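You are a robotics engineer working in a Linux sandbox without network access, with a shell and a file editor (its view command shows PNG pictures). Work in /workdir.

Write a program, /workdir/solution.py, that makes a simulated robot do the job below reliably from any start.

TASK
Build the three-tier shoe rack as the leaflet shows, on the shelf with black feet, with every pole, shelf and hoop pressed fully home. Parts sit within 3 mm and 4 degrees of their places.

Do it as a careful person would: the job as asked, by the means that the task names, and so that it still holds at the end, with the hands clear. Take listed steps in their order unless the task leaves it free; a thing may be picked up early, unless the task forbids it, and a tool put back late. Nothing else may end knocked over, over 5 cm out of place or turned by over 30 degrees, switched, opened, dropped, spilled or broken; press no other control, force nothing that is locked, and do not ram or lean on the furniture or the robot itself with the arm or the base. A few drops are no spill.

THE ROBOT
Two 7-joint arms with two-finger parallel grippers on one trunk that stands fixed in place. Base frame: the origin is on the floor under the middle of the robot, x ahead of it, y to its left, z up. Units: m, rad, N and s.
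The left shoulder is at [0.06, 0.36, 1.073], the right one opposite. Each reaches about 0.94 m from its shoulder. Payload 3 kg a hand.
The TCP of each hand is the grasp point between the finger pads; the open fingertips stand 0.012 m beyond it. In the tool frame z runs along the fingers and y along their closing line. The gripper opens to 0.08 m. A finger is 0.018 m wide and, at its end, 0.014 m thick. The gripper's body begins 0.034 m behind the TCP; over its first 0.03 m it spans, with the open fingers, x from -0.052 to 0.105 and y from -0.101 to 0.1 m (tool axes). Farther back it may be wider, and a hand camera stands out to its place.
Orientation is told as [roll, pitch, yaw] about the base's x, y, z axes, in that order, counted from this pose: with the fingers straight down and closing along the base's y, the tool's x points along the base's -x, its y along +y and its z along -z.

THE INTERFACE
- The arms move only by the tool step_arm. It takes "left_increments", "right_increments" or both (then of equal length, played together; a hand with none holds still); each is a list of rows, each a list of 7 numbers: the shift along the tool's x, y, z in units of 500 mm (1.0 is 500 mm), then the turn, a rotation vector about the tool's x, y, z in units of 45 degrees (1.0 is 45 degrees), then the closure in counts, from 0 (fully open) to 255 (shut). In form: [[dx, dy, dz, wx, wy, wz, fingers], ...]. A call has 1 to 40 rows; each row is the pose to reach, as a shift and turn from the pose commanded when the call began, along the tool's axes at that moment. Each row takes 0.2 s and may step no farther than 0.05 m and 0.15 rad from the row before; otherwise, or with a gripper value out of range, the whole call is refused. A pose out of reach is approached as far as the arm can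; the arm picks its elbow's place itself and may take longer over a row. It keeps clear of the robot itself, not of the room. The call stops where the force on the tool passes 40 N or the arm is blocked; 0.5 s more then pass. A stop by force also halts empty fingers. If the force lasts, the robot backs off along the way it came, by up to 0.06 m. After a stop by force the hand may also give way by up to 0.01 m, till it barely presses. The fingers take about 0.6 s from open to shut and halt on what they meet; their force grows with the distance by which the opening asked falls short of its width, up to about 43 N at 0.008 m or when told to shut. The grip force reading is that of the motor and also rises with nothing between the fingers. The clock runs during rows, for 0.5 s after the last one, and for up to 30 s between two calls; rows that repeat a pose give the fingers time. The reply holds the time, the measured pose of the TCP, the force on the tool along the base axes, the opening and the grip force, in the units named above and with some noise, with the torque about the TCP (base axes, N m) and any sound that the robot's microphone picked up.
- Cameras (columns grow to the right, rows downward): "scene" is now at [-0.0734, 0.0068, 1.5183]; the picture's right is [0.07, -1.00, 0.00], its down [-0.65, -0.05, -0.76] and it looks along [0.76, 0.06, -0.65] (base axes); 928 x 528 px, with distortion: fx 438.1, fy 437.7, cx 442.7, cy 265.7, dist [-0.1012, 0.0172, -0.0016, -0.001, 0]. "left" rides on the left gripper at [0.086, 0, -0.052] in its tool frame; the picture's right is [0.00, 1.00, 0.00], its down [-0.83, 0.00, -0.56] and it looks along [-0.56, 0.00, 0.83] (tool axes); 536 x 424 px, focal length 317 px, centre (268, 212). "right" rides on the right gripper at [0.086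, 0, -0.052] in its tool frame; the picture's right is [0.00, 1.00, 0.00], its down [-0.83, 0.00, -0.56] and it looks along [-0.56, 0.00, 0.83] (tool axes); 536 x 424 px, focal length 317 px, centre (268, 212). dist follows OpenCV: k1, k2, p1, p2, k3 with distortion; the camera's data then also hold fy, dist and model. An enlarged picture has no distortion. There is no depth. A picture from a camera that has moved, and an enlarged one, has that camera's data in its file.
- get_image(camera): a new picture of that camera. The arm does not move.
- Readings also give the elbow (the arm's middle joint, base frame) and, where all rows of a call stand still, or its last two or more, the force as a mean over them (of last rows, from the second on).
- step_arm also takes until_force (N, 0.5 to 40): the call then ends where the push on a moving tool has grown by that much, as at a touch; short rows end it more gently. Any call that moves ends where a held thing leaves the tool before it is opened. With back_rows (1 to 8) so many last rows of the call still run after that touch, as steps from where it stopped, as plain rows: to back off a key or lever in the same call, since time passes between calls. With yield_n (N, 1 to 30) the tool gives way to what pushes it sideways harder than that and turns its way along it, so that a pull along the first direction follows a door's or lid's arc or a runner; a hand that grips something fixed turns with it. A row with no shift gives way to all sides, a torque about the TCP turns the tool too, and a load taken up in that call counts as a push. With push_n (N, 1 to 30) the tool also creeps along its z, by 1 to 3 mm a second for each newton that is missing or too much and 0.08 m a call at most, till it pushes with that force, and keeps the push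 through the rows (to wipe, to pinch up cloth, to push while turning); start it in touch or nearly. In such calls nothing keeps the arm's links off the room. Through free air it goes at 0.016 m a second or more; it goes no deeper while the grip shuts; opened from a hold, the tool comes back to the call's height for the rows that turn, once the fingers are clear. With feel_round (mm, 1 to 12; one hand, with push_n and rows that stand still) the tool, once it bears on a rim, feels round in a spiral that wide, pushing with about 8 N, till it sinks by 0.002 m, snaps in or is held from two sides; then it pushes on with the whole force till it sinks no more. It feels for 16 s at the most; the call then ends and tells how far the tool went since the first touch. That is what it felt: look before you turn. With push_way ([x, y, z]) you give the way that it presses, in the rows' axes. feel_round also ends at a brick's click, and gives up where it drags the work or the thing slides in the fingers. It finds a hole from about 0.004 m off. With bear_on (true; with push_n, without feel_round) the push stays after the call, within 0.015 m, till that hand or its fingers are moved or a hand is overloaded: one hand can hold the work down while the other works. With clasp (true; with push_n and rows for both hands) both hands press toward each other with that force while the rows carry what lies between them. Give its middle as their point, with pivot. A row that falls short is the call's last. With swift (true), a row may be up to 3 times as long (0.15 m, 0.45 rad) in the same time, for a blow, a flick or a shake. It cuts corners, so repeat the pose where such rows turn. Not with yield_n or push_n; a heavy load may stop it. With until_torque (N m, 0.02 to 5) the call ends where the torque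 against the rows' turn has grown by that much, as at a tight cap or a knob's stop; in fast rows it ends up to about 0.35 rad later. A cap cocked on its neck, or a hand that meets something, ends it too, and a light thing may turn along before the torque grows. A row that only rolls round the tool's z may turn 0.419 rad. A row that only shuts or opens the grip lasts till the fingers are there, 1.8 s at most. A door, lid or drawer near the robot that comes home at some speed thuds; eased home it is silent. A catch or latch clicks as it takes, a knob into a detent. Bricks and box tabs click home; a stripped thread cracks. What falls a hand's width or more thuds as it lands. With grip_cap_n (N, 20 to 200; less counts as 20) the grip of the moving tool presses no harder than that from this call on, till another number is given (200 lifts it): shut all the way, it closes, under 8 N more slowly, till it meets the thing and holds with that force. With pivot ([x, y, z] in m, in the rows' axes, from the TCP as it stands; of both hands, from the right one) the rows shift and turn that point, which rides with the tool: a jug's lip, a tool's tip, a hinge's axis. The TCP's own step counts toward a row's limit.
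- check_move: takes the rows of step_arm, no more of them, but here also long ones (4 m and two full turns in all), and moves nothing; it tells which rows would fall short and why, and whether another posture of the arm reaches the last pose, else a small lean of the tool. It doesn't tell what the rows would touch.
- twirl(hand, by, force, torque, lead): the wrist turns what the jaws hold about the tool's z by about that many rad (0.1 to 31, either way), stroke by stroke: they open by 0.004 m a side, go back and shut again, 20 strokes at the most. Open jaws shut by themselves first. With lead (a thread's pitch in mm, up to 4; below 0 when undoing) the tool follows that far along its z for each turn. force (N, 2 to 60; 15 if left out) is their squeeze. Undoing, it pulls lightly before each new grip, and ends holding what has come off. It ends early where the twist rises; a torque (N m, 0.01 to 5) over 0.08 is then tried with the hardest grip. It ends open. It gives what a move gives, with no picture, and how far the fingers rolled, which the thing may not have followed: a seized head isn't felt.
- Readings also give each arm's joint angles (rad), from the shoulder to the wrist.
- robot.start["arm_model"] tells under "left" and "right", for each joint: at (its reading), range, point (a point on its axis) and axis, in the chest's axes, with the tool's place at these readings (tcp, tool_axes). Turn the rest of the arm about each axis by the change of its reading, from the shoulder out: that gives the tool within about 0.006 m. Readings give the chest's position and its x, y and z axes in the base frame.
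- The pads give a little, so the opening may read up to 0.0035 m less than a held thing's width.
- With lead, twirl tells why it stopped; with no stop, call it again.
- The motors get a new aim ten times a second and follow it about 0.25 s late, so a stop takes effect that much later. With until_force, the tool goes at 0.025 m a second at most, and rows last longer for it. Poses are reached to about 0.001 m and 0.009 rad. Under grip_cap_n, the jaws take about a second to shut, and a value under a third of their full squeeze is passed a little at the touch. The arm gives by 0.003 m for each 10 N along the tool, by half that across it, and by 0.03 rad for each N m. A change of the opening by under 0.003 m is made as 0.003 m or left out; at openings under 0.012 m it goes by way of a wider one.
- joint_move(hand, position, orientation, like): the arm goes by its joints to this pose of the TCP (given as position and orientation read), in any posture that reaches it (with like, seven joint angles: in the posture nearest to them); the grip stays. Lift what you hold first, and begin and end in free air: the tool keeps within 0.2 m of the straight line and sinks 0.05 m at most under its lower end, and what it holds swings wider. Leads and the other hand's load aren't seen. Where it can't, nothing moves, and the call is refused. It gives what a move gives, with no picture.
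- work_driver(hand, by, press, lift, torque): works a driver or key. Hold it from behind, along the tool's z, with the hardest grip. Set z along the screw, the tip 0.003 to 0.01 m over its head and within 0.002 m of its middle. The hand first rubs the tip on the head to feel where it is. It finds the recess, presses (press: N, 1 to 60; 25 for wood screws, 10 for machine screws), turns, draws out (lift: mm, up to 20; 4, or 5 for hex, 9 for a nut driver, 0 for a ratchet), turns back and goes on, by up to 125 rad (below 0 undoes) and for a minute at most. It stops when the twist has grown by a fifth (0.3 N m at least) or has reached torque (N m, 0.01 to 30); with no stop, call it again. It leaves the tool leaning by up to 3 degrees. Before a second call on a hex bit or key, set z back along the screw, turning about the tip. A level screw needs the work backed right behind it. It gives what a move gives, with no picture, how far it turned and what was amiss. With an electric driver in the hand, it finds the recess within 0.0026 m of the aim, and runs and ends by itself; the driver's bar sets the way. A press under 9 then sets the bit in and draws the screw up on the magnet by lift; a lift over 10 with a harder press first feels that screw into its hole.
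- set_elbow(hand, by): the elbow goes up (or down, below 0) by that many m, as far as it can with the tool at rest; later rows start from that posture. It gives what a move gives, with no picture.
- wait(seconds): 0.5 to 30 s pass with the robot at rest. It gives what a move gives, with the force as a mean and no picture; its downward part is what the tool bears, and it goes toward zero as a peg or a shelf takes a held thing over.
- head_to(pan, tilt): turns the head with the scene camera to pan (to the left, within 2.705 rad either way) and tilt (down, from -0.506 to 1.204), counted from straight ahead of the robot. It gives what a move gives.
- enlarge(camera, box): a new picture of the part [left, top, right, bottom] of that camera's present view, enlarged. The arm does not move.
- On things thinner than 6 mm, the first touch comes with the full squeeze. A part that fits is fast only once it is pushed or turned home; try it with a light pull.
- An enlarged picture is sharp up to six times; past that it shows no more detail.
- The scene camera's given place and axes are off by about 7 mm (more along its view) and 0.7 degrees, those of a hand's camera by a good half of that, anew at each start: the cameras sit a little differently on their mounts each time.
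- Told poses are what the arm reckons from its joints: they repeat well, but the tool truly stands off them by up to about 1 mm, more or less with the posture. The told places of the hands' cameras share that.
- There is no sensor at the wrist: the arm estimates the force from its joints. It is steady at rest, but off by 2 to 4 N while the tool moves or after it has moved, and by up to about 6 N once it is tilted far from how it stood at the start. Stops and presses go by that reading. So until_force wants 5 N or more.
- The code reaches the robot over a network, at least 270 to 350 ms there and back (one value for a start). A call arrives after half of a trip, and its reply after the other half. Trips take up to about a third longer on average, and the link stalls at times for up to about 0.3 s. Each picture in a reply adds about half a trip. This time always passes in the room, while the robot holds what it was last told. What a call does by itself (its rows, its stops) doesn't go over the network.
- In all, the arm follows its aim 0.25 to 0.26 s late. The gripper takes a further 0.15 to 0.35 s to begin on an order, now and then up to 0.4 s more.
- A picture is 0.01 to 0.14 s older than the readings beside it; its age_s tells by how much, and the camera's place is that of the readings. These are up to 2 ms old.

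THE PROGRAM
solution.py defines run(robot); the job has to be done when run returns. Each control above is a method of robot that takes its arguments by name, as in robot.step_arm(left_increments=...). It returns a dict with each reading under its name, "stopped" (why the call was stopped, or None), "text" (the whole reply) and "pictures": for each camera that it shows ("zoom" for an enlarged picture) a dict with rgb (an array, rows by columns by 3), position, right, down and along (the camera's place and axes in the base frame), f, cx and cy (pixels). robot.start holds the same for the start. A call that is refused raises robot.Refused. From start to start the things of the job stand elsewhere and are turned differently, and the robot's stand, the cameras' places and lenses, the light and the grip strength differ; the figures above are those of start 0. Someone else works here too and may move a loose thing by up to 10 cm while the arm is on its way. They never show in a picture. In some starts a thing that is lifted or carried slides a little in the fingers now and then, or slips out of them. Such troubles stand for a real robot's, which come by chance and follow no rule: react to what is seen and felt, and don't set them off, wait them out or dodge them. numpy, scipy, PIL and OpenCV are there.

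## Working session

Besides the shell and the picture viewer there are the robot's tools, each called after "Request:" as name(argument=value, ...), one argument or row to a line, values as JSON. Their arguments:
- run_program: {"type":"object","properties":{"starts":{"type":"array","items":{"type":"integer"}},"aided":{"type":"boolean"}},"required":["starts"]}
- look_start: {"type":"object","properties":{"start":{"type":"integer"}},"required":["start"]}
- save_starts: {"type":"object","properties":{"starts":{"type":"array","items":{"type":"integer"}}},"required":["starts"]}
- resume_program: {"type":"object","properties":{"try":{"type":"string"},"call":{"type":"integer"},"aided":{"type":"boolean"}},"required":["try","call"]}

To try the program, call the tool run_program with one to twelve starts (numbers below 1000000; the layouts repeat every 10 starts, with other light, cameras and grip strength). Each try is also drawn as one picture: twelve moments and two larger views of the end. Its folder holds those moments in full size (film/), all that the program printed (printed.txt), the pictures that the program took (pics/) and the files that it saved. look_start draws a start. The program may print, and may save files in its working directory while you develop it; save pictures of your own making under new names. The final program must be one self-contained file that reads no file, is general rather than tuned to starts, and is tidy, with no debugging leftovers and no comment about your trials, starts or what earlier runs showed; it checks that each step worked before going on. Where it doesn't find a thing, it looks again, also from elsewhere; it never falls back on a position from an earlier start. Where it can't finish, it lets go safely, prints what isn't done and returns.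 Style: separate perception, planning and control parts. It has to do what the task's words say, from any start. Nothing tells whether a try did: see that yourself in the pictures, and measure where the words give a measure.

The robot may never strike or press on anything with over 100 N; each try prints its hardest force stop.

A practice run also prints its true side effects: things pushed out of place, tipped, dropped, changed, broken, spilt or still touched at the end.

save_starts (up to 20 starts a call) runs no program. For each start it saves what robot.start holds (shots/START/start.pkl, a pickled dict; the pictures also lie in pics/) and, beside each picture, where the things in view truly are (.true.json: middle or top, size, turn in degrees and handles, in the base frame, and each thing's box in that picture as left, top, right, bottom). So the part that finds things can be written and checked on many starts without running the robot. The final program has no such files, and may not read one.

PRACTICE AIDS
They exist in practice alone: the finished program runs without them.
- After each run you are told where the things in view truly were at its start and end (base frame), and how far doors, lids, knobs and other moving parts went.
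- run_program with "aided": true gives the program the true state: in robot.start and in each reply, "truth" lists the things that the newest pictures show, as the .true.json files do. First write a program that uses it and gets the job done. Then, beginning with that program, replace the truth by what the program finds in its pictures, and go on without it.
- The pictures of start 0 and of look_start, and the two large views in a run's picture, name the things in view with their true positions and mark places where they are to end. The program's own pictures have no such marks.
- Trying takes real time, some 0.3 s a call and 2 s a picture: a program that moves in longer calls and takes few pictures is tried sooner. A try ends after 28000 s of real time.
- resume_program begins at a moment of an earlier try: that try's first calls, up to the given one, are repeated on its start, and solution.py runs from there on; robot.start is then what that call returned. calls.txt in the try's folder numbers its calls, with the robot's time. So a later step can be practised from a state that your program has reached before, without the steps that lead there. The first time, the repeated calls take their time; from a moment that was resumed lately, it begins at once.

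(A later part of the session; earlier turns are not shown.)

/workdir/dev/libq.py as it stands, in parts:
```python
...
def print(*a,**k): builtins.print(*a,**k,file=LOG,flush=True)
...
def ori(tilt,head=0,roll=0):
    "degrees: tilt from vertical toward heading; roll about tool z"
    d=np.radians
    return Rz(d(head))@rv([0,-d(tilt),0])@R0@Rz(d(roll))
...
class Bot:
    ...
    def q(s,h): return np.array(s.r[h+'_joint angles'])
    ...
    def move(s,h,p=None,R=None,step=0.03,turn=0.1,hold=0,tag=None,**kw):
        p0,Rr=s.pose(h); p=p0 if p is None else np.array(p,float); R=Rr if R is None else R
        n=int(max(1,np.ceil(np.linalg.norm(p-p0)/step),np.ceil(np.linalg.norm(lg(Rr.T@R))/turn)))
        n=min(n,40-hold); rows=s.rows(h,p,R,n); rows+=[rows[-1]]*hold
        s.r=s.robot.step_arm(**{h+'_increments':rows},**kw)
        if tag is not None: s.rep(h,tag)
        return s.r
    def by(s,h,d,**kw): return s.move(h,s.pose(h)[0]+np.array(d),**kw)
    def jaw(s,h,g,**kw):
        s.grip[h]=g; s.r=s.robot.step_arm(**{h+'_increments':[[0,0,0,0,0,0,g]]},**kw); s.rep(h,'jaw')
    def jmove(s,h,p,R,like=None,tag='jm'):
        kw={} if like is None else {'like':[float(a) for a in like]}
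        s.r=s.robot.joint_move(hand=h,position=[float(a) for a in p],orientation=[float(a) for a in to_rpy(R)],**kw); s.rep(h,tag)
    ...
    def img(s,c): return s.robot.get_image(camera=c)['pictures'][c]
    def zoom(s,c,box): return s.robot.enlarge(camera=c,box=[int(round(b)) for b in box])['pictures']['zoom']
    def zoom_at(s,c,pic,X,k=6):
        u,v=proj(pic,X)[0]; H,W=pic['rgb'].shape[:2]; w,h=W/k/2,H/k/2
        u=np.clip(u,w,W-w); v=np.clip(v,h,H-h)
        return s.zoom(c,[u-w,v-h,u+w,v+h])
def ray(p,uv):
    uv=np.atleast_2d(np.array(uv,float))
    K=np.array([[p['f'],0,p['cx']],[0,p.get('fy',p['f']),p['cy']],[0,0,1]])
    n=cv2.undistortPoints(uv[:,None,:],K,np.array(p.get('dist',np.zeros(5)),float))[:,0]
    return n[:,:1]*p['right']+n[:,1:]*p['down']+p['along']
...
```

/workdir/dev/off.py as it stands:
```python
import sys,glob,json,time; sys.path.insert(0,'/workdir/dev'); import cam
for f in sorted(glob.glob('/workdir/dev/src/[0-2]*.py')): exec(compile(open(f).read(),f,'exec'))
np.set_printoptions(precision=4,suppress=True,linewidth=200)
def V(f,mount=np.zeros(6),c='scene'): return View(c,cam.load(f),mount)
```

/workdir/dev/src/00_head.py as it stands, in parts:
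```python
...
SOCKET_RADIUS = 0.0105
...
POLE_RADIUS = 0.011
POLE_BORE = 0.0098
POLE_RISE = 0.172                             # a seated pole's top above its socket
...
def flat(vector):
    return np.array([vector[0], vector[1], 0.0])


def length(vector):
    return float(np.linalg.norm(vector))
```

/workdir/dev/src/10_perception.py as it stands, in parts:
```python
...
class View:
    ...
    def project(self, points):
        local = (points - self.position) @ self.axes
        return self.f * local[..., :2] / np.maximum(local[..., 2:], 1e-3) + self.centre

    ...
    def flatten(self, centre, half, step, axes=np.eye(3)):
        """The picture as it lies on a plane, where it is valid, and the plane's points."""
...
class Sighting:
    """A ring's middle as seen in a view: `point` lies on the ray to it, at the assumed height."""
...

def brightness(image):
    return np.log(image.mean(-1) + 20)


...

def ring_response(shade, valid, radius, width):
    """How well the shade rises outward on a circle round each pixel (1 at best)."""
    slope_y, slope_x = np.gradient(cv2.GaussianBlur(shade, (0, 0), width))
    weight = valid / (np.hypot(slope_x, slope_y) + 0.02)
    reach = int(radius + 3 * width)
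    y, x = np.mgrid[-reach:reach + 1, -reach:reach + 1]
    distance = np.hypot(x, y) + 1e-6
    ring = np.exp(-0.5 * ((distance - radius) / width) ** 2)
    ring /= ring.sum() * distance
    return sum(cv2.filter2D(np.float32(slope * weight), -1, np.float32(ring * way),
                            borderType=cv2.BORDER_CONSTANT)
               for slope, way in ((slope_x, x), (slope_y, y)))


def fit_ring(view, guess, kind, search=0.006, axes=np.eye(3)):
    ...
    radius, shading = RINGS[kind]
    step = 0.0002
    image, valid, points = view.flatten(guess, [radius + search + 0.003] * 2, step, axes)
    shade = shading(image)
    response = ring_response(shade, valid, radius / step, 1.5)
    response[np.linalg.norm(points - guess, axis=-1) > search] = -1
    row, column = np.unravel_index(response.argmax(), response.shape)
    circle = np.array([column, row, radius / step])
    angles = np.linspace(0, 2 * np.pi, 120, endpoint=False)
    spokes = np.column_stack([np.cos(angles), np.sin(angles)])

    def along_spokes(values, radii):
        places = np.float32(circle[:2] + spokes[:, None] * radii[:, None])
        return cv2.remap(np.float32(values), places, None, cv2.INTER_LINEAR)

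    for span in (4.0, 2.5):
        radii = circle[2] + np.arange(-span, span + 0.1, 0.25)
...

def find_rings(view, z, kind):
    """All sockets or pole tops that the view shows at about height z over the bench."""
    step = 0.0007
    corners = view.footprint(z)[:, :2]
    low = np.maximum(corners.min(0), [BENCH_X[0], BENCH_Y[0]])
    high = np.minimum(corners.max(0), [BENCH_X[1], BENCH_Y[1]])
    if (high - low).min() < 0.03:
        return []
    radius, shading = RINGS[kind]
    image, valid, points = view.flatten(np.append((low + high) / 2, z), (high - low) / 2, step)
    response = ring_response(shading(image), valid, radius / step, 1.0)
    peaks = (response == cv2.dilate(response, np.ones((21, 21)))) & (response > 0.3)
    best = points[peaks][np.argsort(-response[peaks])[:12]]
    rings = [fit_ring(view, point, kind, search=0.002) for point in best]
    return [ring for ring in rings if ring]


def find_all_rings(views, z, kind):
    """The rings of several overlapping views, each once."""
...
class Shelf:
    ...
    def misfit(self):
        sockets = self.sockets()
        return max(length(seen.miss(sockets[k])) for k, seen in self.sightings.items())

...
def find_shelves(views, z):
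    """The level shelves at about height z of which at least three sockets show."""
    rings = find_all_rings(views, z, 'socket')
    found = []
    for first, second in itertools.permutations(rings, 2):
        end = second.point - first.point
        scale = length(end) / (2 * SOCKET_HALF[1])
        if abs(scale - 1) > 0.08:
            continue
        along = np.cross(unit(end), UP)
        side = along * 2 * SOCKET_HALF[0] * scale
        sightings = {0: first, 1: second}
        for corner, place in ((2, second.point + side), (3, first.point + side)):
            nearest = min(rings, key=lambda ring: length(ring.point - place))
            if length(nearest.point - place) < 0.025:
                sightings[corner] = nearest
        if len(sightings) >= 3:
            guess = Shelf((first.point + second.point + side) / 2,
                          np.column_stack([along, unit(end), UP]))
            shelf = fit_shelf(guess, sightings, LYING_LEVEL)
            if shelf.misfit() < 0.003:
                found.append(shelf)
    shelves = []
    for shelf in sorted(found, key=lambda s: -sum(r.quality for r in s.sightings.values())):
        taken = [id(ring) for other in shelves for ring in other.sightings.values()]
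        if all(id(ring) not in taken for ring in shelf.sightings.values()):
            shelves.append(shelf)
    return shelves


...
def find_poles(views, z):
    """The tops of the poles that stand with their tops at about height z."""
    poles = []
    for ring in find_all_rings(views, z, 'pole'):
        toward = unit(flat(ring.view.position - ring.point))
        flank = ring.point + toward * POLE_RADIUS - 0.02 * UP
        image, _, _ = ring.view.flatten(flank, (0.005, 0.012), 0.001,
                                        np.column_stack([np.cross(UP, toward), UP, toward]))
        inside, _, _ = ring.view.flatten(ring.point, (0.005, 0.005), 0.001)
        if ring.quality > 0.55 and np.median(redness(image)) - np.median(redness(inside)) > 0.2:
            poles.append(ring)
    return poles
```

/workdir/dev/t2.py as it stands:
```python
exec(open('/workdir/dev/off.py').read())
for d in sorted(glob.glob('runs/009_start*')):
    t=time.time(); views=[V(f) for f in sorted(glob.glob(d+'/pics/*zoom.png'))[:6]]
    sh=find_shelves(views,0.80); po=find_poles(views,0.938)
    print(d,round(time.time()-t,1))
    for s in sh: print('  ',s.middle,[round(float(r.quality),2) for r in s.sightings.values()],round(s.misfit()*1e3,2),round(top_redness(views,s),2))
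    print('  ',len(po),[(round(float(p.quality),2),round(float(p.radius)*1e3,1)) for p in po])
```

View /workdir/pics/m1.png

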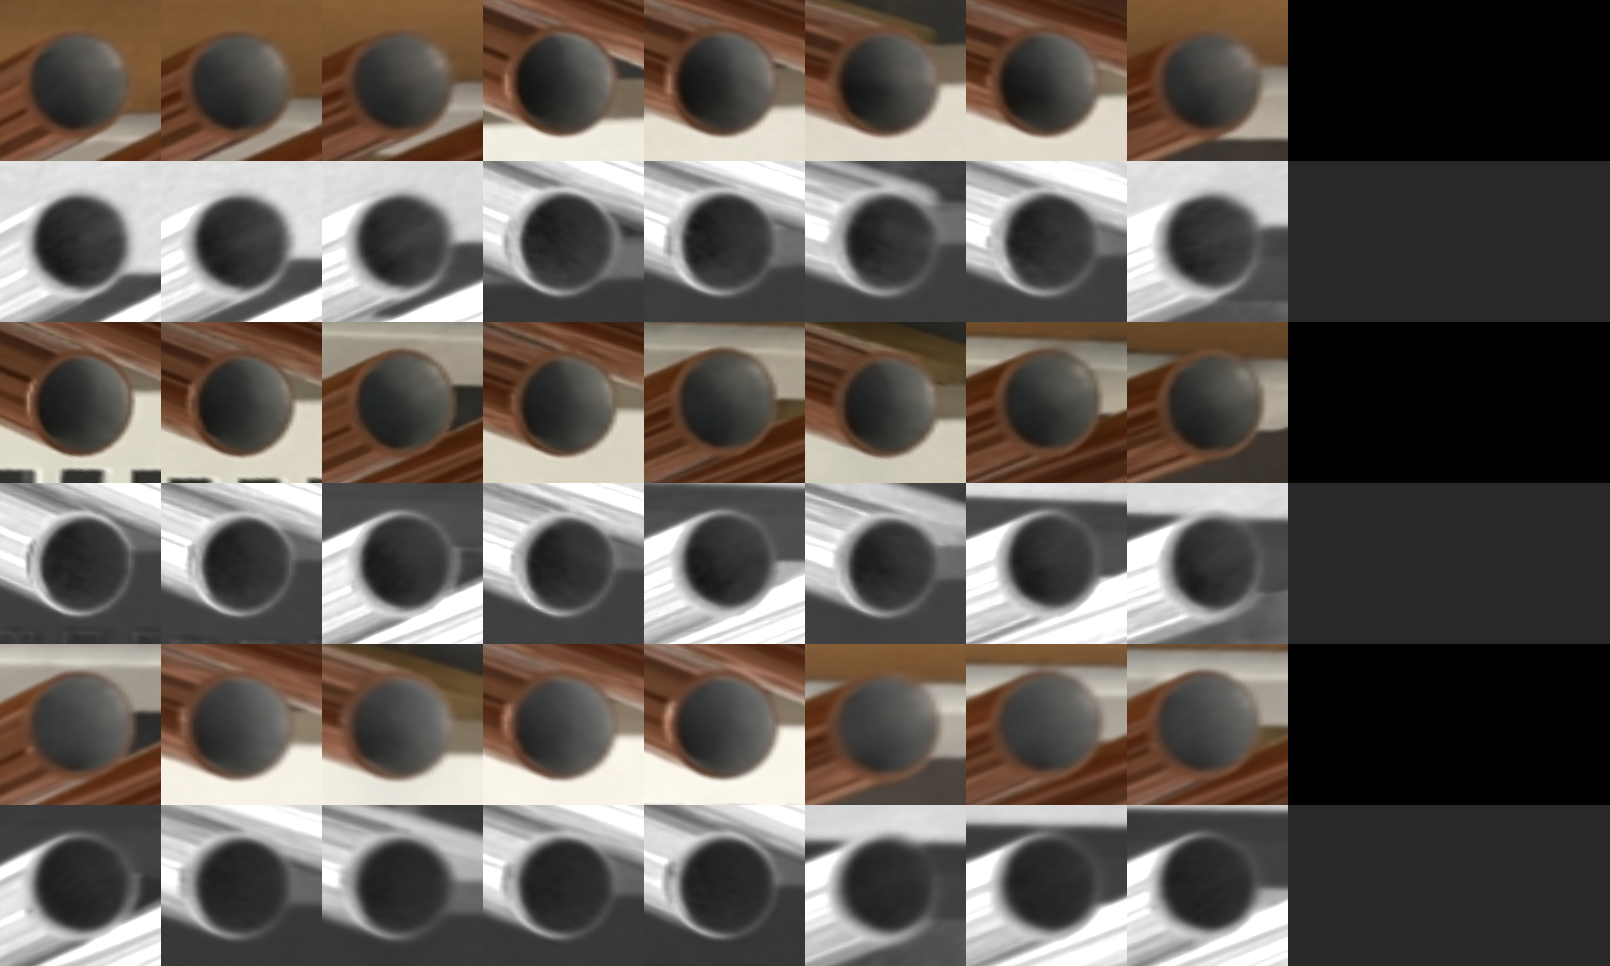

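```bash
cd /workdir; python - <<'EOF'
p='dev/src/10_perception.py'; s=open(p).read()
a=s.index("    angles = np.linspace(0, 2 * np.pi, 120"); b=s.index("def find_rings")
s=s[:a]+'''    spokes = circle_points(np.linspace(0, 2 * np.pi, 120, endpoint=False))
    pixels_per_step = np.linalg.norm(
        view.project(guess + step * spokes @ axes[:, :2].T) - view.project(guess), axis=1)
    grain = np.clip(0.7 / pixels_per_step, 1.0, 3.0)

    def along_spokes(values, offsets):
        radii = circle[2] + grain[:, None] * offsets
        places = np.float32(circle[:2] + spokes[:, None] * radii[..., None])
        return cv2.remap(np.float32(values), places, None, cv2.INTER_LINEAR)

    def off_circle(trial):
        return (np.linalg.norm(rim - trial[:2], axis=1) - trial[2]) / grain[good]

    for span in (3.5, 2.5):
        offsets = np.arange(-span, span + 0.1, 0.25)
        rise = along_spokes(shade, offsets + 1) - along_spokes(shade, offsets - 1)
        steepest = rise.argmax(1)
        good = (steepest > 0) & (steepest < len(offsets) - 1) & (rise.max(1) > 0.03)
        good &= along_spokes(valid, offsets).min(1) > 0.5
        if good.sum() < 25:
            return None
        weights = np.clip(rise - 0.7 * rise.max(1, keepdims=True), 0, None) + 1e-9
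        radii = circle[2] + grain * (weights @ offsets / weights.sum(1))
        rim = (circle[:2] + spokes * radii[:, None])[good]
        circle = least_squares(off_circle, circle, loss='cauchy', f_scale=0.5).x
    quality = (np.abs(off_circle(circle)) < 1.0).sum() / len(spokes)
    if quality < 0.45 or abs(circle[2] * step / radius - 1) > 0.1:
        return None
    point = points[0, 0] + step * (axes[:, :2] @ circle[:2])
    return Sighting(view, point, circle[2] * step, quality)


'''+s[b:]
s=s.replace("def brightness(image):","def circle_points(angles):\n    return np.column_stack([np.cos(angles), np.sin(angles)])\n\n\ndef brightness(image):")
s=s.replace("shelf.misfit() < 0.003","shelf.misfit() < 0.005").replace("ring.quality > 0.55 and ","")
open(p,'w').write(s)
EOF
python dev/t2.py; cat > dev/t4.py <<'EOF'
exec(open('/workdir/dev/off.py').read())
for d in sorted(glob.glob('runs/009_start*'))[:6]:
    z=V(d+'/pics/016_zoom.png'); f=V(d+'/pics/015_left.png')
    a=find_poles([z],0.928); b=find_poles([f],0.928); c=find_all_rings([f],0.779,'socket')
    m=min(b,key=lambda r:length(r.point-a[0].point))
    print(len(a),len(b),((m.point-a[0].point)*1e3).round(2),round(a[0].radius*1e3,2),[(round(float(r.quality),2),round(float(r.radius)*1e3,2)) for r in b],[(round(float(r.quality),2),round(float(r.radius)*1e3,2)) for r in c])
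EOF
python dev/t4.py
```

```text
runs/009_start0 2.7
   [ 0.7843 -0.024   0.7826] [1.0, 0.96, 0.78, 1.0] 1.16 0.07
   [ 0.8384 -0.5102  0.8017] [1.0, 1.0, 0.89, 0.83] 0.87 0.61
   [0.8207 0.4366 0.8129] [1.0, 1.0, 0.82, 0.81] 0.89 0.06
   [ 0.9813 -0.201   0.7474] [0.63, 0.69, 0.57] 2.26 0.12
   8 [(0.98, 9.3), (0.93, 9.3), (0.91, 9.2), (0.86, 9.2), (0.84, 9.1), (0.82, 9.2), (0.82, 9.1), (0.82, 9.1)]
runs/009_start1 2.4
   [0.8568 0.4188 0.8194] [1.0, 1.0, 0.98, 0.91] 1.68 0.05
   [ 0.7767 -0.0374  0.7828] [1.0, 0.97, 0.88, 1.0] 0.91 0.05
   [ 0.7968 -0.5066  0.8153] [1.0, 1.0, 0.93, 0.85] 1.81 0.59
   [ 0.9764 -0.1751  0.7547] [0.72, 0.57, 0.55] 0.96 0.09
   9 [(0.97, 9.3), (0.89, 9.3), (0.88, 9.2), (0.88, 9.2), (0.85, 9.2), (0.83, 9.4), (0.82, 9.3), (0.63, 9.3), (0.49, 10.7)]
runs/009_start11 2.4
   [ 0.756  -0.0313  0.7674] [1.0, 0.85, 0.82, 1.0] 1.54 0.08
   [0.8565 0.4378 0.7778] [1.0, 1.0, 0.78, 0.86] 1.91 0.08
   [ 0.7974 -0.5117  0.7876] [1.0, 1.0, 0.83, 0.78] 2.13 0.6
   7 [(0.84, 9.0), (0.67, 10.1), (0.64, 9.3), (0.63, 9.2), (0.54, 10.1), (0.53, 10.2), (0.53, 9.6)]
runs/009_start2 2.4
   [ 0.753  -0.0495  0.7756] [1.0, 0.94, 0.87, 1.0] 1.03 0.05
   [0.8696 0.4186 0.794 ] [1.0, 1.0, 0.84, 0.92] 0.85 0.05
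   [ 0.8151 -0.4954  0.8042] [1.0, 1.0, 0.87, 0.78] 0.81 0.59
   [ 0.9804 -0.2017  0.734 ] [0.72, 0.66, 0.57] 2.21 0.1
   8 [(1.0, 9.5), (1.0, 9.5), (0.97, 9.5), (0.87, 9.0), (0.87, 9.0), (0.87, 9.4), (0.87, 9.1), (0.81, 8.9)]
runs/009_start3 2.5
   [ 0.7657 -0.0391  0.7846] [1.0, 0.97, 0.82, 1.0] 1.18 0.09
   [0.8196 0.4112 0.8076] [0.97, 1.0, 0.81, 0.83] 1.12 0.08
   [ 0.8425 -0.4956  0.8188] [1.0, 1.0, 0.86, 0.75] 1.18 0.61
   9 [(0.94, 9.5), (0.88, 9.5), (0.87, 9.2), (0.83, 9.1), (0.82, 9.5), (0.82, 9.2), (0.8, 9.2), (0.78, 9.6), (0.51, 10.4)]
runs/009_start4 2.3
   [ 0.7518 -0.0302  0.7764] [1.0, 0.89, 0.82, 1.0] 1.31 0.01
   [0.8435 0.4294 0.8002] [1.0, 1.0, 0.78, 0.92] 1.51 0.02
   [ 0.8435 -0.4923  0.7912] [0.89, 0.78, 1.0, 1.0] 1.34 0.55
   8 [(1.0, 9.4), (1.0, 9.4), (0.98, 9.4), (0.97, 9.4), (0.93, 9.1), (0.82, 9.1), (0.78, 9.1), (0.77, 9.1)]
runs/009_start5 2.4
   [ 0.7522 -0.0268  0.7835] [1.0, 0.98, 0.84, 1.0] 0.44 0.08
   [ 0.8401 -0.4838  0.8069] [0.94, 0.88, 1.0, 1.0] 0.36 0.61
   [0.8346 0.4302 0.8112] [1.0, 1.0, 0.86, 0.82] 0.35 0.07
   9 [(0.98, 9.4), (0.97, 9.3), (0.95, 9.4), (0.95, 9.3), (0.78, 9.3), (0.72, 9.3), (0.72, 9.4), (0.66, 9.5), (0.53, 10.1)]
runs/009_start7 2.4
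   [ 0.7654 -0.0413  0.7806] [1.0, 1.0, 0.93, 1.0] 0.42 0.17
   [ 0.8443 -0.4969  0.8104] [1.0, 1.0, 0.99, 0.8] 0.54 0.74
   [0.8513 0.4139 0.8071] [1.0, 1.0, 0.88, 0.91] 0.61 0.17
   [ 0.9485 -0.1647  0.8063] [0.76, 0.56, 0.51] 0.31 0.26
   9 [(1.0, 9.6), (0.99, 9.6), (0.95, 9.5), (0.93, 9.3), (0.92, 9.4), (0.86, 9.3), (0.86, 9.4), (0.85, 9.4), (0.53, 10.3)]
1 2 [ 0.39 -0.3   0.  ] 10.04 [(0.81, 9.2), (0.79, 9.62)] [(1.0, 9.62), (0.98, 11.12), (0.74, 10.29), (0.68, 9.64), (0.63, 10.08), (0.53, 9.98), (0.53, 10.95), (0.49, 10.47), (0.45, 9.6)]
1 3 [ 0.31 -0.29  0.  ] 10.22 [(0.8, 9.36), (0.78, 8.88), (0.78, 9.86)] [(1.0, 10.33), (1.0, 11.46), (0.89, 9.93), (0.51, 10.46), (0.49, 10.07)]
1 2 [ 0.46 -0.21  0.  ] 9.75 [(0.84, 9.28), (0.58, 9.19)] [(1.0, 11.08), (1.0, 9.98), (0.86, 9.49), (0.68, 9.65), (0.6, 9.71), (0.53, 9.79), (0.53, 9.64), (0.48, 10.0), (0.47, 10.35)]
2 1 [ 0.33 -0.22  0.  ] 9.31 [(0.75, 8.86)] [(1.0, 10.61), (1.0, 9.59), (0.67, 11.41), (0.64, 11.37), (0.57, 10.25), (0.56, 10.31), (0.47, 10.43), (0.45, 11.06)]
2 3 [ 0.31 -0.26  0.  ] 9.73 [(0.78, 9.44), (0.78, 8.96), (0.62, 9.41)] [(1.0, 11.18), (1.0, 9.94), (0.95, 9.46), (0.74, 10.28), (0.7, 9.91), (0.56, 11.32), (0.53, 10.31), (0.47, 11.22)]
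2 1 [ 0.24 -0.25  0.  ] 9.48 [(0.9, 9.14)] [(1.0, 11.09), (1.0, 10.0), (0.97, 9.55), (0.7, 10.52), (0.53, 11.08), (0.51, 10.54), (0.5, 10.8), (0.45, 10.52), (0.45, 9.92)]
```

```bash
cd /workdir; cat > dev/t5.py <<'EOF'
exec(open('/workdir/dev/off.py').read())
for d in sorted(glob.glob('runs/009_start*'))[:5]:
  for a,b in(('015_left','016_zoom'),('025_left','026_zoom'),('029_left','030_zoom')):
    z=V(f'{d}/pics/{b}.png'); f=V(f'{d}/pics/{a}.png'); k=z.f/f.f
    g=cv2.GaussianBlur(z.rgb.mean(2),(0,0),0.7*k); F=f.rgb.mean(2)
    H,W=g.shape; v,u=np.mgrid[30:H-30:2,30:W-30:2].astype(np.float32); G=g[v.astype(int),u.astype(int)]
    def r(x):
        s=cv2.remap(F,((u-z.centre[0])/k+f.centre[0]+x[0]).astype(np.float32),((v-z.centre[1])/k+f.centre[1]+x[1]).astype(np.float32),cv2.INTER_CUBIC)
        return 1-np.corrcoef(s.ravel(),G.ravel())[0,1]
    from scipy.optimize import minimize
    m=minimize(r,[0,0],method='Nelder-Mead',options=dict(initial_simplex=[[0,0],[.5,0],[0,.5]],xatol=0.01))
    print(round(k,2),m.x.round(2),z.centre+.5,end=' | ')
  print()
EOF
python dev/t5.py
```

```text
2.99 [0.04 0.08] [269.5 298.6] | 4.0 [ 0.14 -0.2 ] [272. 732.] | 4.99 [ 0.03 -0.07] [275.5 793.1] | 
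2.99 [-0.01  0.03] [269.5 297.3] | 4.0 [ 0.36 -0.02] [264. 728.] | 4.99 [0.01 0.09] [265.5 793.1] | 
2.99 [0.14 0.12] [263.5 292.6] | 4.0 [0.1  0.06] [260. 732.] | 4.99 [ 0.1  -0.01] [265.5 788.1] | 
2.99 [-0.08 -0.03] [266.5 294.3] | Traceback (most recent call last):
  File "/workdir/dev/t5.py", line 4, in <module>
    z=V(f'{d}/pics/{b}.png'); f=V(f'{d}/pics/{a}.png'); k=z.f/f.f
                                ~^^^^^^^^^^^^^^^^^^^^^
  File "<string>", line 4, in V
  File "/workdir/dev/cam.py", line 4, in load
    d=json.load(open(path.replace('.png','.json'))); d={k:(np.array(v) if isinstance(v,list) else v) for k,v in d.items()}
                ~~~~^^^^^^^^^^^^^^^^^^^^^^^^^^^^^^
FileNotFoundError: [Errno 2] No such file or directory: 'runs/009_start2/pics/025_left.json'
```

```bash
cd /workdir; python - <<'EOF'
p='dev/src/10_perception.py'; s=open(p).read()
a=s.index("def brightness(image)"); b=s.index("def ring_response")
s=s[:a]+'''def brightness(image):
    return image.mean(-1) / 130


def warmth(image):
    return (image[..., 0] - image[..., 2]) / 130


def redness(image):
    return 2.5 * (image[..., 0] - image[..., 2]) / (image.sum(-1) + 40)


# A ring's radius, and the shade that rises from its inside to its outside.
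RINGS = {'socket': (SOCKET_RADIUS, brightness), 'pole': (POLE_BORE, warmth)}


'''+s[b:]
open(p,'w').write(s)
EOF
sed -i 's/POLE_BORE = 0.0098/POLE_BORE = 0.0097/' dev/src/00_head.py; sed -i 's/find_poles(views,0.938)/find_poles(views,min(s.middle[2] for s in sh[:3])+0.149)/' dev/t2.py; python dev/t2.py; python dev/t4.py | cut -c1-200
```

```text
runs/009_start0 2.6
   [ 0.7843 -0.0239  0.7825] [1.0, 0.95, 0.79, 1.0] 1.18 0.07
   [ 0.8384 -0.5102  0.8016] [1.0, 1.0, 0.89, 0.83] 0.87 0.61
   [0.8209 0.4368 0.8127] [1.0, 1.0, 0.84, 0.82] 0.9 0.06
   [ 0.9812 -0.201   0.7475] [0.57, 0.67, 0.55] 2.29 0.12
   9 [(1.0, 9.5), (1.0, 9.6), (0.99, 9.6), (0.99, 9.6), (0.99, 9.6), (0.98, 9.6), (0.96, 9.6), (0.95, 9.5), (0.65, 8.8)]
runs/009_start1 2.5
   [0.8569 0.4189 0.8192] [1.0, 1.0, 0.98, 0.93] 1.67 0.05
   [ 0.7767 -0.0374  0.7827] [1.0, 0.97, 0.88, 1.0] 0.91 0.05
   [ 0.7968 -0.5066  0.8152] [1.0, 1.0, 0.92, 0.87] 1.82 0.59
   [ 0.9762 -0.1751  0.7548] [0.64, 0.56, 0.56] 0.92 0.09
   9 [(1.0, 9.5), (1.0, 9.5), (1.0, 9.6), (1.0, 9.5), (0.99, 9.5), (0.98, 9.5), (0.93, 9.6), (0.93, 9.5), (0.55, 9.7)]
runs/009_start11 2.5
   [ 0.756  -0.0312  0.7673] [1.0, 0.86, 0.82, 1.0] 1.55 0.08
   [0.8566 0.4379 0.7777] [1.0, 1.0, 0.79, 0.87] 1.91 0.08
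   [ 0.7974 -0.5117  0.7875] [1.0, 1.0, 0.82, 0.79] 2.13 0.6
   9 [(1.0, 9.5), (1.0, 9.5), (1.0, 9.4), (1.0, 9.6), (0.98, 9.4), (0.98, 9.6), (0.93, 9.7), (0.86, 9.5), (0.64, 9.0)]
runs/009_start2 2.5
   [ 0.753  -0.0494  0.7756] [1.0, 0.94, 0.88, 1.0] 1.03 0.05
   [0.8697 0.4187 0.7939] [1.0, 1.0, 0.85, 0.94] 0.88 0.05
   [ 0.8152 -0.4954  0.8041] [1.0, 1.0, 0.85, 0.75] 0.79 0.59
   [ 0.9803 -0.2017  0.7341] [0.67, 0.67, 0.57] 2.25 0.1
   9 [(1.0, 9.5), (1.0, 9.9), (1.0, 9.9), (1.0, 9.9), (1.0, 9.5), (0.99, 9.5), (0.99, 9.4), (0.89, 9.8), (0.61, 9.0)]
runs/009_start3 2.5
   [ 0.7657 -0.0391  0.7845] [1.0, 0.97, 0.83, 1.0] 1.18 0.09
   [0.8197 0.4113 0.8074] [0.97, 1.0, 0.83, 0.83] 1.13 0.08
   [ 0.8426 -0.4956  0.8188] [1.0, 1.0, 0.86, 0.76] 1.15 0.61
   9 [(1.0, 9.5), (1.0, 9.4), (0.98, 9.8), (0.98, 9.5), (0.96, 9.8), (0.93, 9.9), (0.93, 9.6), (0.92, 9.7), (0.7, 8.9)]
runs/009_start4 2.3
   [0.8436 0.4295 0.8001] [1.0, 1.0, 0.79, 0.93] 1.52 0.02
   [ 0.7518 -0.0302  0.7763] [0.82, 1.0, 1.0, 0.88] 1.32 0.01
   [ 0.8435 -0.4923  0.7911] [1.0, 1.0, 0.89, 0.75] 1.34 0.55
   8 [(1.0, 9.7), (1.0, 9.7), (1.0, 9.7), (1.0, 9.7), (0.99, 9.6), (0.97, 9.4), (0.91, 9.5), (0.9, 9.6)]
runs/009_start5 2.6
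   [ 0.8401 -0.4838  0.8069] [1.0, 1.0, 0.97, 0.88] 0.36 0.61
   [ 0.7522 -0.0268  0.7834] [1.0, 0.98, 0.84, 1.0] 0.45 0.08
   [0.8346 0.4303 0.8111] [1.0, 1.0, 0.87, 0.82] 0.34 0.07
   8 [(1.0, 9.7), (1.0, 9.7), (1.0, 9.7), (1.0, 9.7), (0.99, 9.5), (0.98, 9.6), (0.96, 9.6), (0.95, 9.6)]
runs/009_start7 2.7
   [ 0.7654 -0.0413  0.7805] [1.0, 1.0, 0.93, 1.0] 0.42 0.17
   [0.8513 0.414  0.8069] [1.0, 1.0, 0.9, 0.93] 0.6 0.17
   [ 0.8444 -0.4969  0.8103] [1.0, 1.0, 0.99, 0.81] 0.54 0.74
   [ 0.9487 -0.1647  0.8062] [0.67, 0.57, 0.5] 0.31 0.26
   [ 0.9631 -0.112   0.7596] [0.61, 0.53, 0.54] 2.63 0.2
   9 [(1.0, 9.6), (1.0, 9.9), (1.0, 9.9), (1.0, 9.9), (1.0, 9.9), (0.99, 9.6), (0.98, 9.6), (0.94, 9.5), (0.82, 8.8)]
1 4 [ 0.03 -0.06  0.  ] 10.03 [(1.0, 9.77), (1.0, 9.59), (0.82, 9.32), (0.78, 9.26)] [(1.0, 11.44), (1.0, 10.07), (0.83, 9.63), (0.74, 9.95), (0.72, 10.8), (0.53, 10.67), (0.46, 9.66)]
1 4 [-0.04 -0.08  0.  ] 10.19 [(1.0, 10.05), (0.99, 9.86), (0.99, 9.6), (0.91, 9.75)] [(1.0, 10.55), (0.9, 10.22)]
1 4 [0.01 0.03 0.  ] 9.76 [(1.0, 9.55), (0.93, 9.33), (0.83, 9.18), (0.79, 9.23)] [(1.0, 11.36), (1.0, 10.29), (0.88, 9.81), (0.47, 10.15), (0.46, 10.22)]
2 2 [-0.08 -0.01  0.  ] 9.27 [(1.0, 8.81), (0.98, 9.06)] [(1.0, 10.86), (1.0, 9.87), (0.95, 9.95), (0.93, 10.0), (0.63, 11.42), (0.58, 9.5), (0.49, 11.09)]
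2 4 [ 0.   -0.06  0.  ] 9.69 [(1.0, 9.38), (0.99, 9.54), (0.93, 8.98), (0.89, 9.19)] [(1.0, 11.41), (1.0, 10.21), (0.93, 9.79), (0.9, 10.33), (0.75, 10.74), (0.53, 10.14)]
2 3 [-0.04 -0.11  0.  ] 9.45 [(1.0, 9.31), (0.97, 9.11), (0.87, 9.01)] [(1.0, 11.29), (1.0, 10.22), (0.97, 9.89), (0.78, 10.87), (0.47, 11.25)]
```

```bash
cd /workdir; cat > dev/t6.py <<'EOF'
exec(open('/workdir/dev/off.py').read())
from PIL import Image
a=[]
for d in sorted(glob.glob('runs/009_start*')):
  zs=sorted(glob.glob(d+'/pics/*zoom.png'))
  for f in (zs[7],zs[10]):
    v=V(f); A=v.told_axes; 
    M=np.array([[0,1,0],[-0.83,0,-0.56],[-0.56,0,0.83]]).T; M/=np.linalg.norm(M,axis=0); R=A@M.T; tcp=v.position-R@[0.086,0,-0.052]
    tip=tcp-[0,0,0.17]
    im,_,_=v.flatten(tip,(0.02,0.025),0.0001,np.array([[0,1.,0],[1,0,0],[0,0,1]]).T); im=np.clip(im,0,255).astype(np.uint8).copy()
    for r in (95,110): 
        for t in np.linspace(0,6.28,40): cv2.circle(im,(int(200+r*np.cos(t)),int(250+r*np.sin(t))),1,(0,255,0),-1)
    a.append(im[50:450])
Image.fromarray(np.vstack([np.hstack(a[i:i+4]) for i in (0,4,8)])).save('pics/m1.png')
EOF
python dev/t6.py
```

```text
(no output)
```

View /workdir/pics/m1.png

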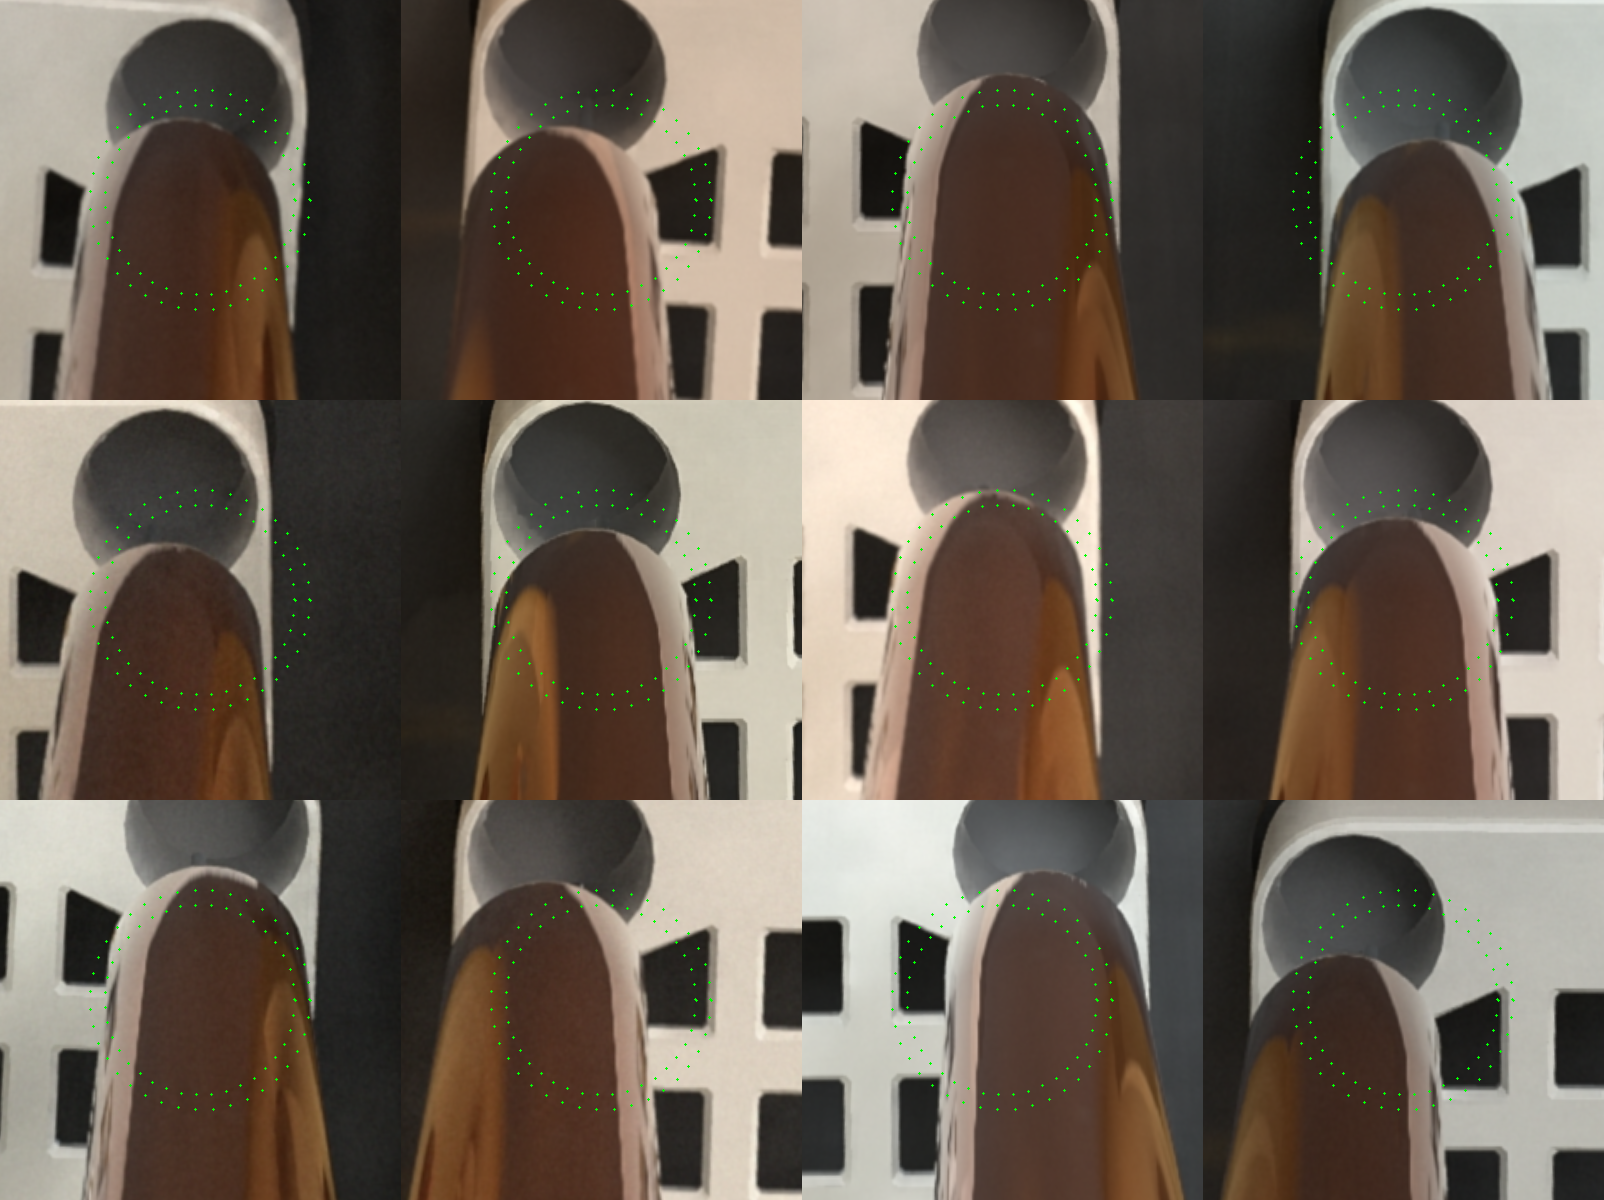

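```bash
cd /workdir; cat > dev/t7.py <<'EOF'
exec(open('/workdir/dev/off.py').read())
from PIL import Image
S=[]
for d in sorted(glob.glob('runs/009_start*')):
  zs=sorted(glob.glob(d+'/pics/*zoom.png'))
  for f in (zs[7],zs[10]):
    v=V(f); A=v.told_axes; 
    M=np.array([[0,1,0],[-0.83,0,-0.56],[-0.56,0,0.83]]).T; M/=np.linalg.norm(M,axis=0); R=A@M.T; tcp=v.position-R@[0.086,0,-0.052]
    S.append((v,tcp-[0,0,0.17]))
def outline(v,tip,prof):
    tw=flat(v.position-tip); d=length(tw); a0=np.arctan2(tw[1],tw[0]); P=[];N=[]
    def on(a,r,s):
        n=np.array([np.cos(a),np.sin(a),0]); p=tip+n*r+s*UP; ray=p-v.position
        P.append(v.position+ray*(tip[2]-v.position[2])/ray[2]); N.append(n)
    for a in np.linspace(-1.35,1.35,50): on(a0+a,prof[0],0)
    for s in np.linspace(0.002,0.05,25):
        r=np.interp(s,[0,0.016,0.02],prof)
        for k in(-1,1): on(a0+k*np.arccos(r/d),r,s)
    return np.array(P)-tip,np.array(N)
step=0.0001
F=[v.flatten(tip,(0.042,0.024),step)[0] for v,tip in S]
def match(i,prof,sr=60):
    v,tip=S[i]; im=F[i]; P,N=outline(v,tip,prof); sc=np.zeros((2*sr+1,2*sr+1),np.float32); c=np.array(im.shape[1::-1])//2
    def win(q):
        x,y=np.round(q[:2]/step).astype(int)+c; return im[y-sr:y+sr+1,x-sr:x+sr+1]
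    for p,n in zip(P,N):
        e=np.linalg.norm(win(p+n*0.00025)-win(p-n*0.00025),axis=-1); sc+=e/(e+25)
    sc/=len(P); y,x=np.unravel_index(sc.argmax(),sc.shape); return sc.max(),np.array([x-sr,y-sr])*step,P,sc
best=None
for r0 in(0.009,0.0093,0.0096,0.0099,0.0102):
  for r1 in (0.0098,0.0102,0.0106):
    print(r0,r1,[round(float(np.mean([match(i,[r0,r1,r2])[0] for i in range(0,16,2)])),3) for r2 in(0.0104,0.0107,0.011)])
EOF
python dev/t7.py
```

```text
0.009 0.0098 [0.543, 0.525, 0.503]
0.009 0.0102 [0.538, 0.521, 0.499]
0.009 0.0106 [0.52, 0.509, 0.491]
0.0093 0.0098 [0.572, 0.544, 0.522]
0.0093 0.0102 [0.564, 0.543, 0.515]
0.0093 0.0106 [0.546, 0.526, 0.509]
0.0096 0.0098 [0.587, 0.548, 0.527]
0.0096 0.0102 [0.576, 0.545, 0.516]
0.0096 0.0106 [0.562, 0.531, 0.507]
0.0099 0.0098 [0.603, 0.561, 0.535]
0.0099 0.0102 [0.585, 0.556, 0.52]
0.0099 0.0106 [0.568, 0.535, 0.509]
0.0102 0.0098 [0.599, 0.557, 0.525]
0.0102 0.0102 [0.582, 0.548, 0.515]
0.0102 0.0106 [0.56, 0.525, 0.5]
```

```bash
cd /workdir; sed -i '/^best=None/,$d' dev/t7.py; cat >> dev/t7.py <<'EOF'
for r0 in(0.0097,0.0099,0.0101):
  for r1 in (0.0097,0.0099,0.0101):
    print(r0,r1,[round(float(np.mean([match(i,[r0,r1,r2])[0] for i in range(0,16,2)])),3) for r2 in(0.0097,0.0099,0.0101,0.0103)])
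a=[]
for i in range(12):
    s,o,P,sc=match(i,[0.01]*3); im=np.clip(F[i],0,255).astype(np.uint8).copy(); c=np.array(im.shape[1::-1])//2
    for p in P: cv2.circle(im,tuple(int(t) for t in np.round((p[:2]+o)/step)+c),1,(0,255,0),-1)
    a.append(im[40:440,230:750]); print(round(float(s),2),o,end=' ')
Image.fromarray(np.vstack([np.hstack(a[i:i+3]) for i in (0,3,6)])).save('pics/m1.png')
EOF
python dev/t7.py
```

```text
0.0097 0.0097 [0.639, 0.628, 0.628, 0.612]
0.0097 0.0099 [0.634, 0.628, 0.625, 0.607]
0.0097 0.0101 [0.632, 0.625, 0.617, 0.599]
0.0099 0.0097 [0.642, 0.633, 0.635, 0.622]
0.0099 0.0099 [0.64, 0.632, 0.633, 0.616]
0.0099 0.0101 [0.633, 0.626, 0.622, 0.607]
0.0101 0.0097 [0.635, 0.629, 0.63, 0.618]
0.0101 0.0099 [0.632, 0.624, 0.624, 0.612]
0.0101 0.0101 [0.621, 0.617, 0.612, 0.602]
0.64 [ 0.0021 -0.0022] 0.52 [ 0.0029 -0.0041] 0.65 [-0.0025  0.0005] 0.73 [0.004  0.0029] 0.6 [ 0.0046 -0.004 ] 0.74 [ 0.0031 -0.001 ] 0.62 [-0.0006 -0.0017] 0.71 [ 0.0019 -0.0009] 0.73 [-0.0034  0.0007] 0.61 [-0.0017 -0.0058] 0.51 [-0.0028  0.004 ] 0.51 [ 0.0057 -0.0059] 
```

View /workdir/pics/m1.png

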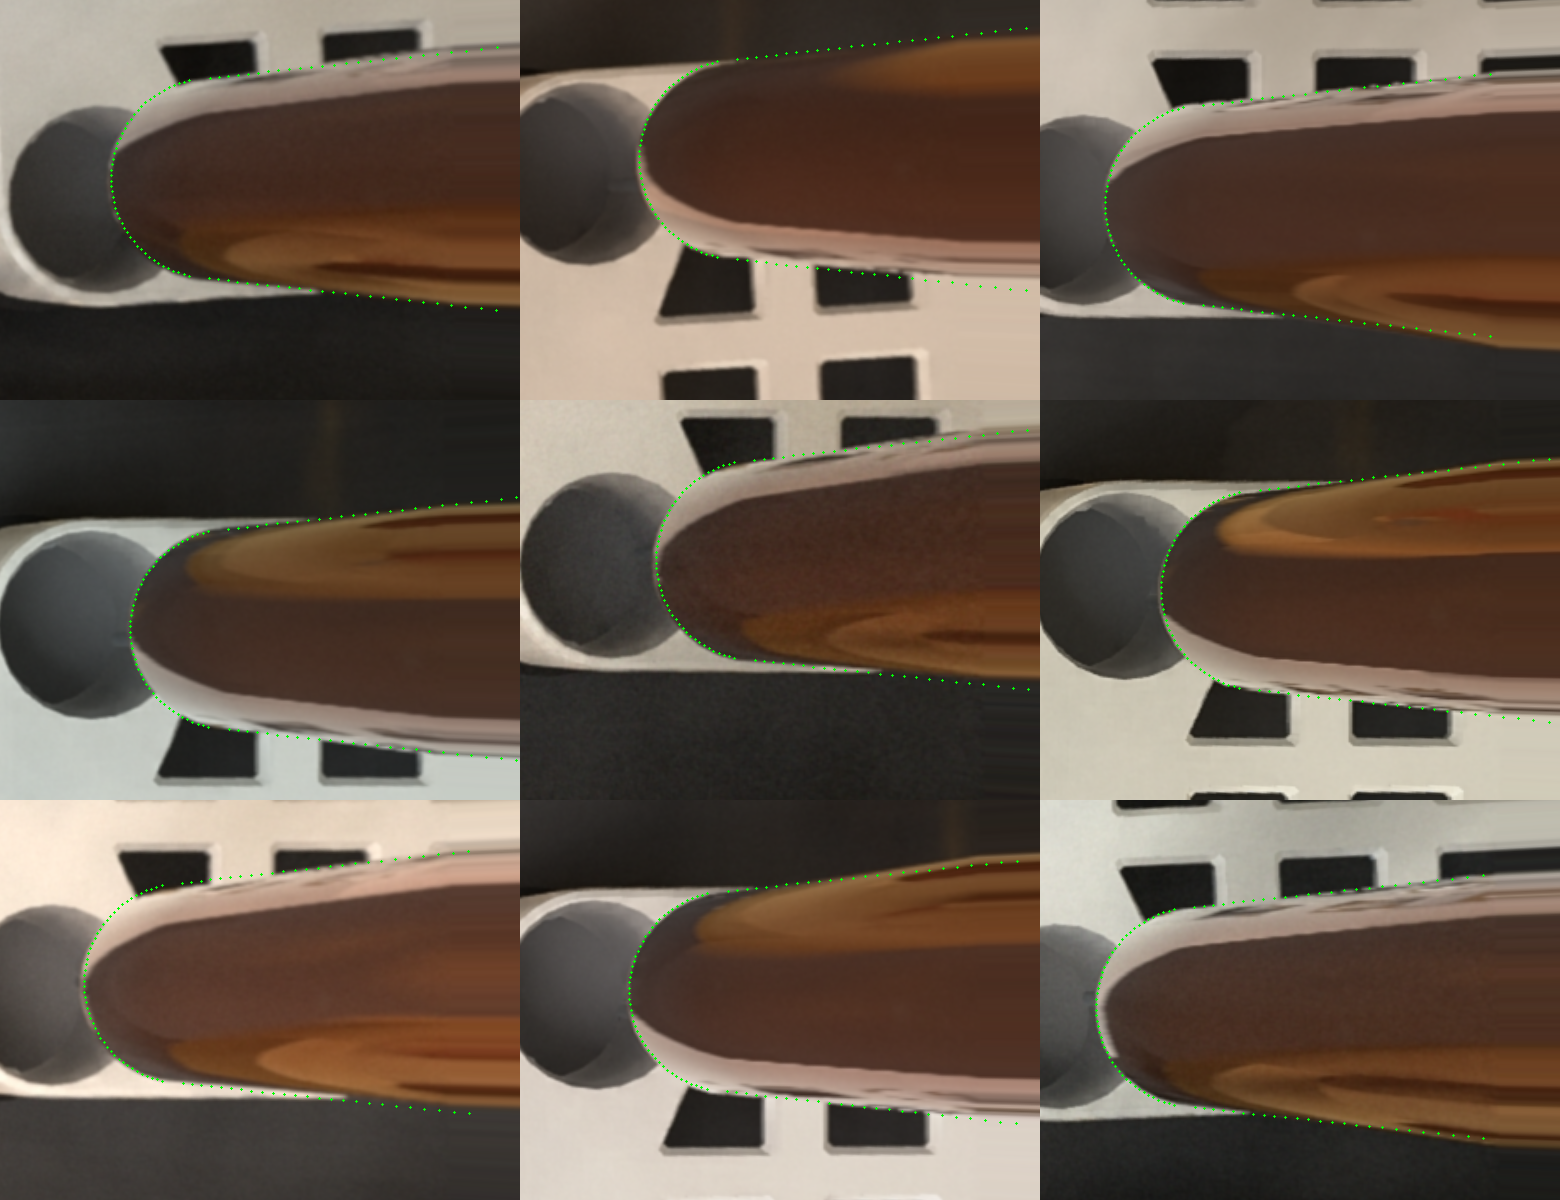

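```bash
cd /workdir; cat > dev/e7.py <<'EOF'
SG={'left':1,'right':-1}
NAT=[0.1,0.3,0,1.9,0,0.7,0.1]
def park(b,h): b.jmove(h,[0.38,SG[h]*0.47,1.25],ori(15),like=[-0.2,-0.8,0,2.3,0,1.3,-0.2],tag='park')
def run(robot):
    b=Bot(robot); h='left'
    robot.head_to(pan=0,tilt=0.3); park(b,'right')
    T=np.array([0.63,0.27,0.928]); b.grip[h]=128
    b.jmove(h,T+[0,0,0.08],ori(0,0,0),like=NAT); b.jaw(h,128)
    b.move(h,T-[0,0,0.018],ori(0),step=0.02); b.jaw(h,255); b.by(h,[0,0,0.25])
    pic=b.img('scene')
    for roll,q7 in((0,0),(90,-1.5),(180,-3),(-90,1.5)):
        b.jmove(h,[0.62,0.0,1.30],ori(0,0,roll),like=NAT[:6]+[q7])
        b.zoom_at('scene',pic,[0.62,0,1.33],3)
    b.zoom_at('scene',pic,[0.62,0,1.17],6)
EOF
cat dev/libq.py dev/e7.py > solution.py
```

```text
(no output)
```

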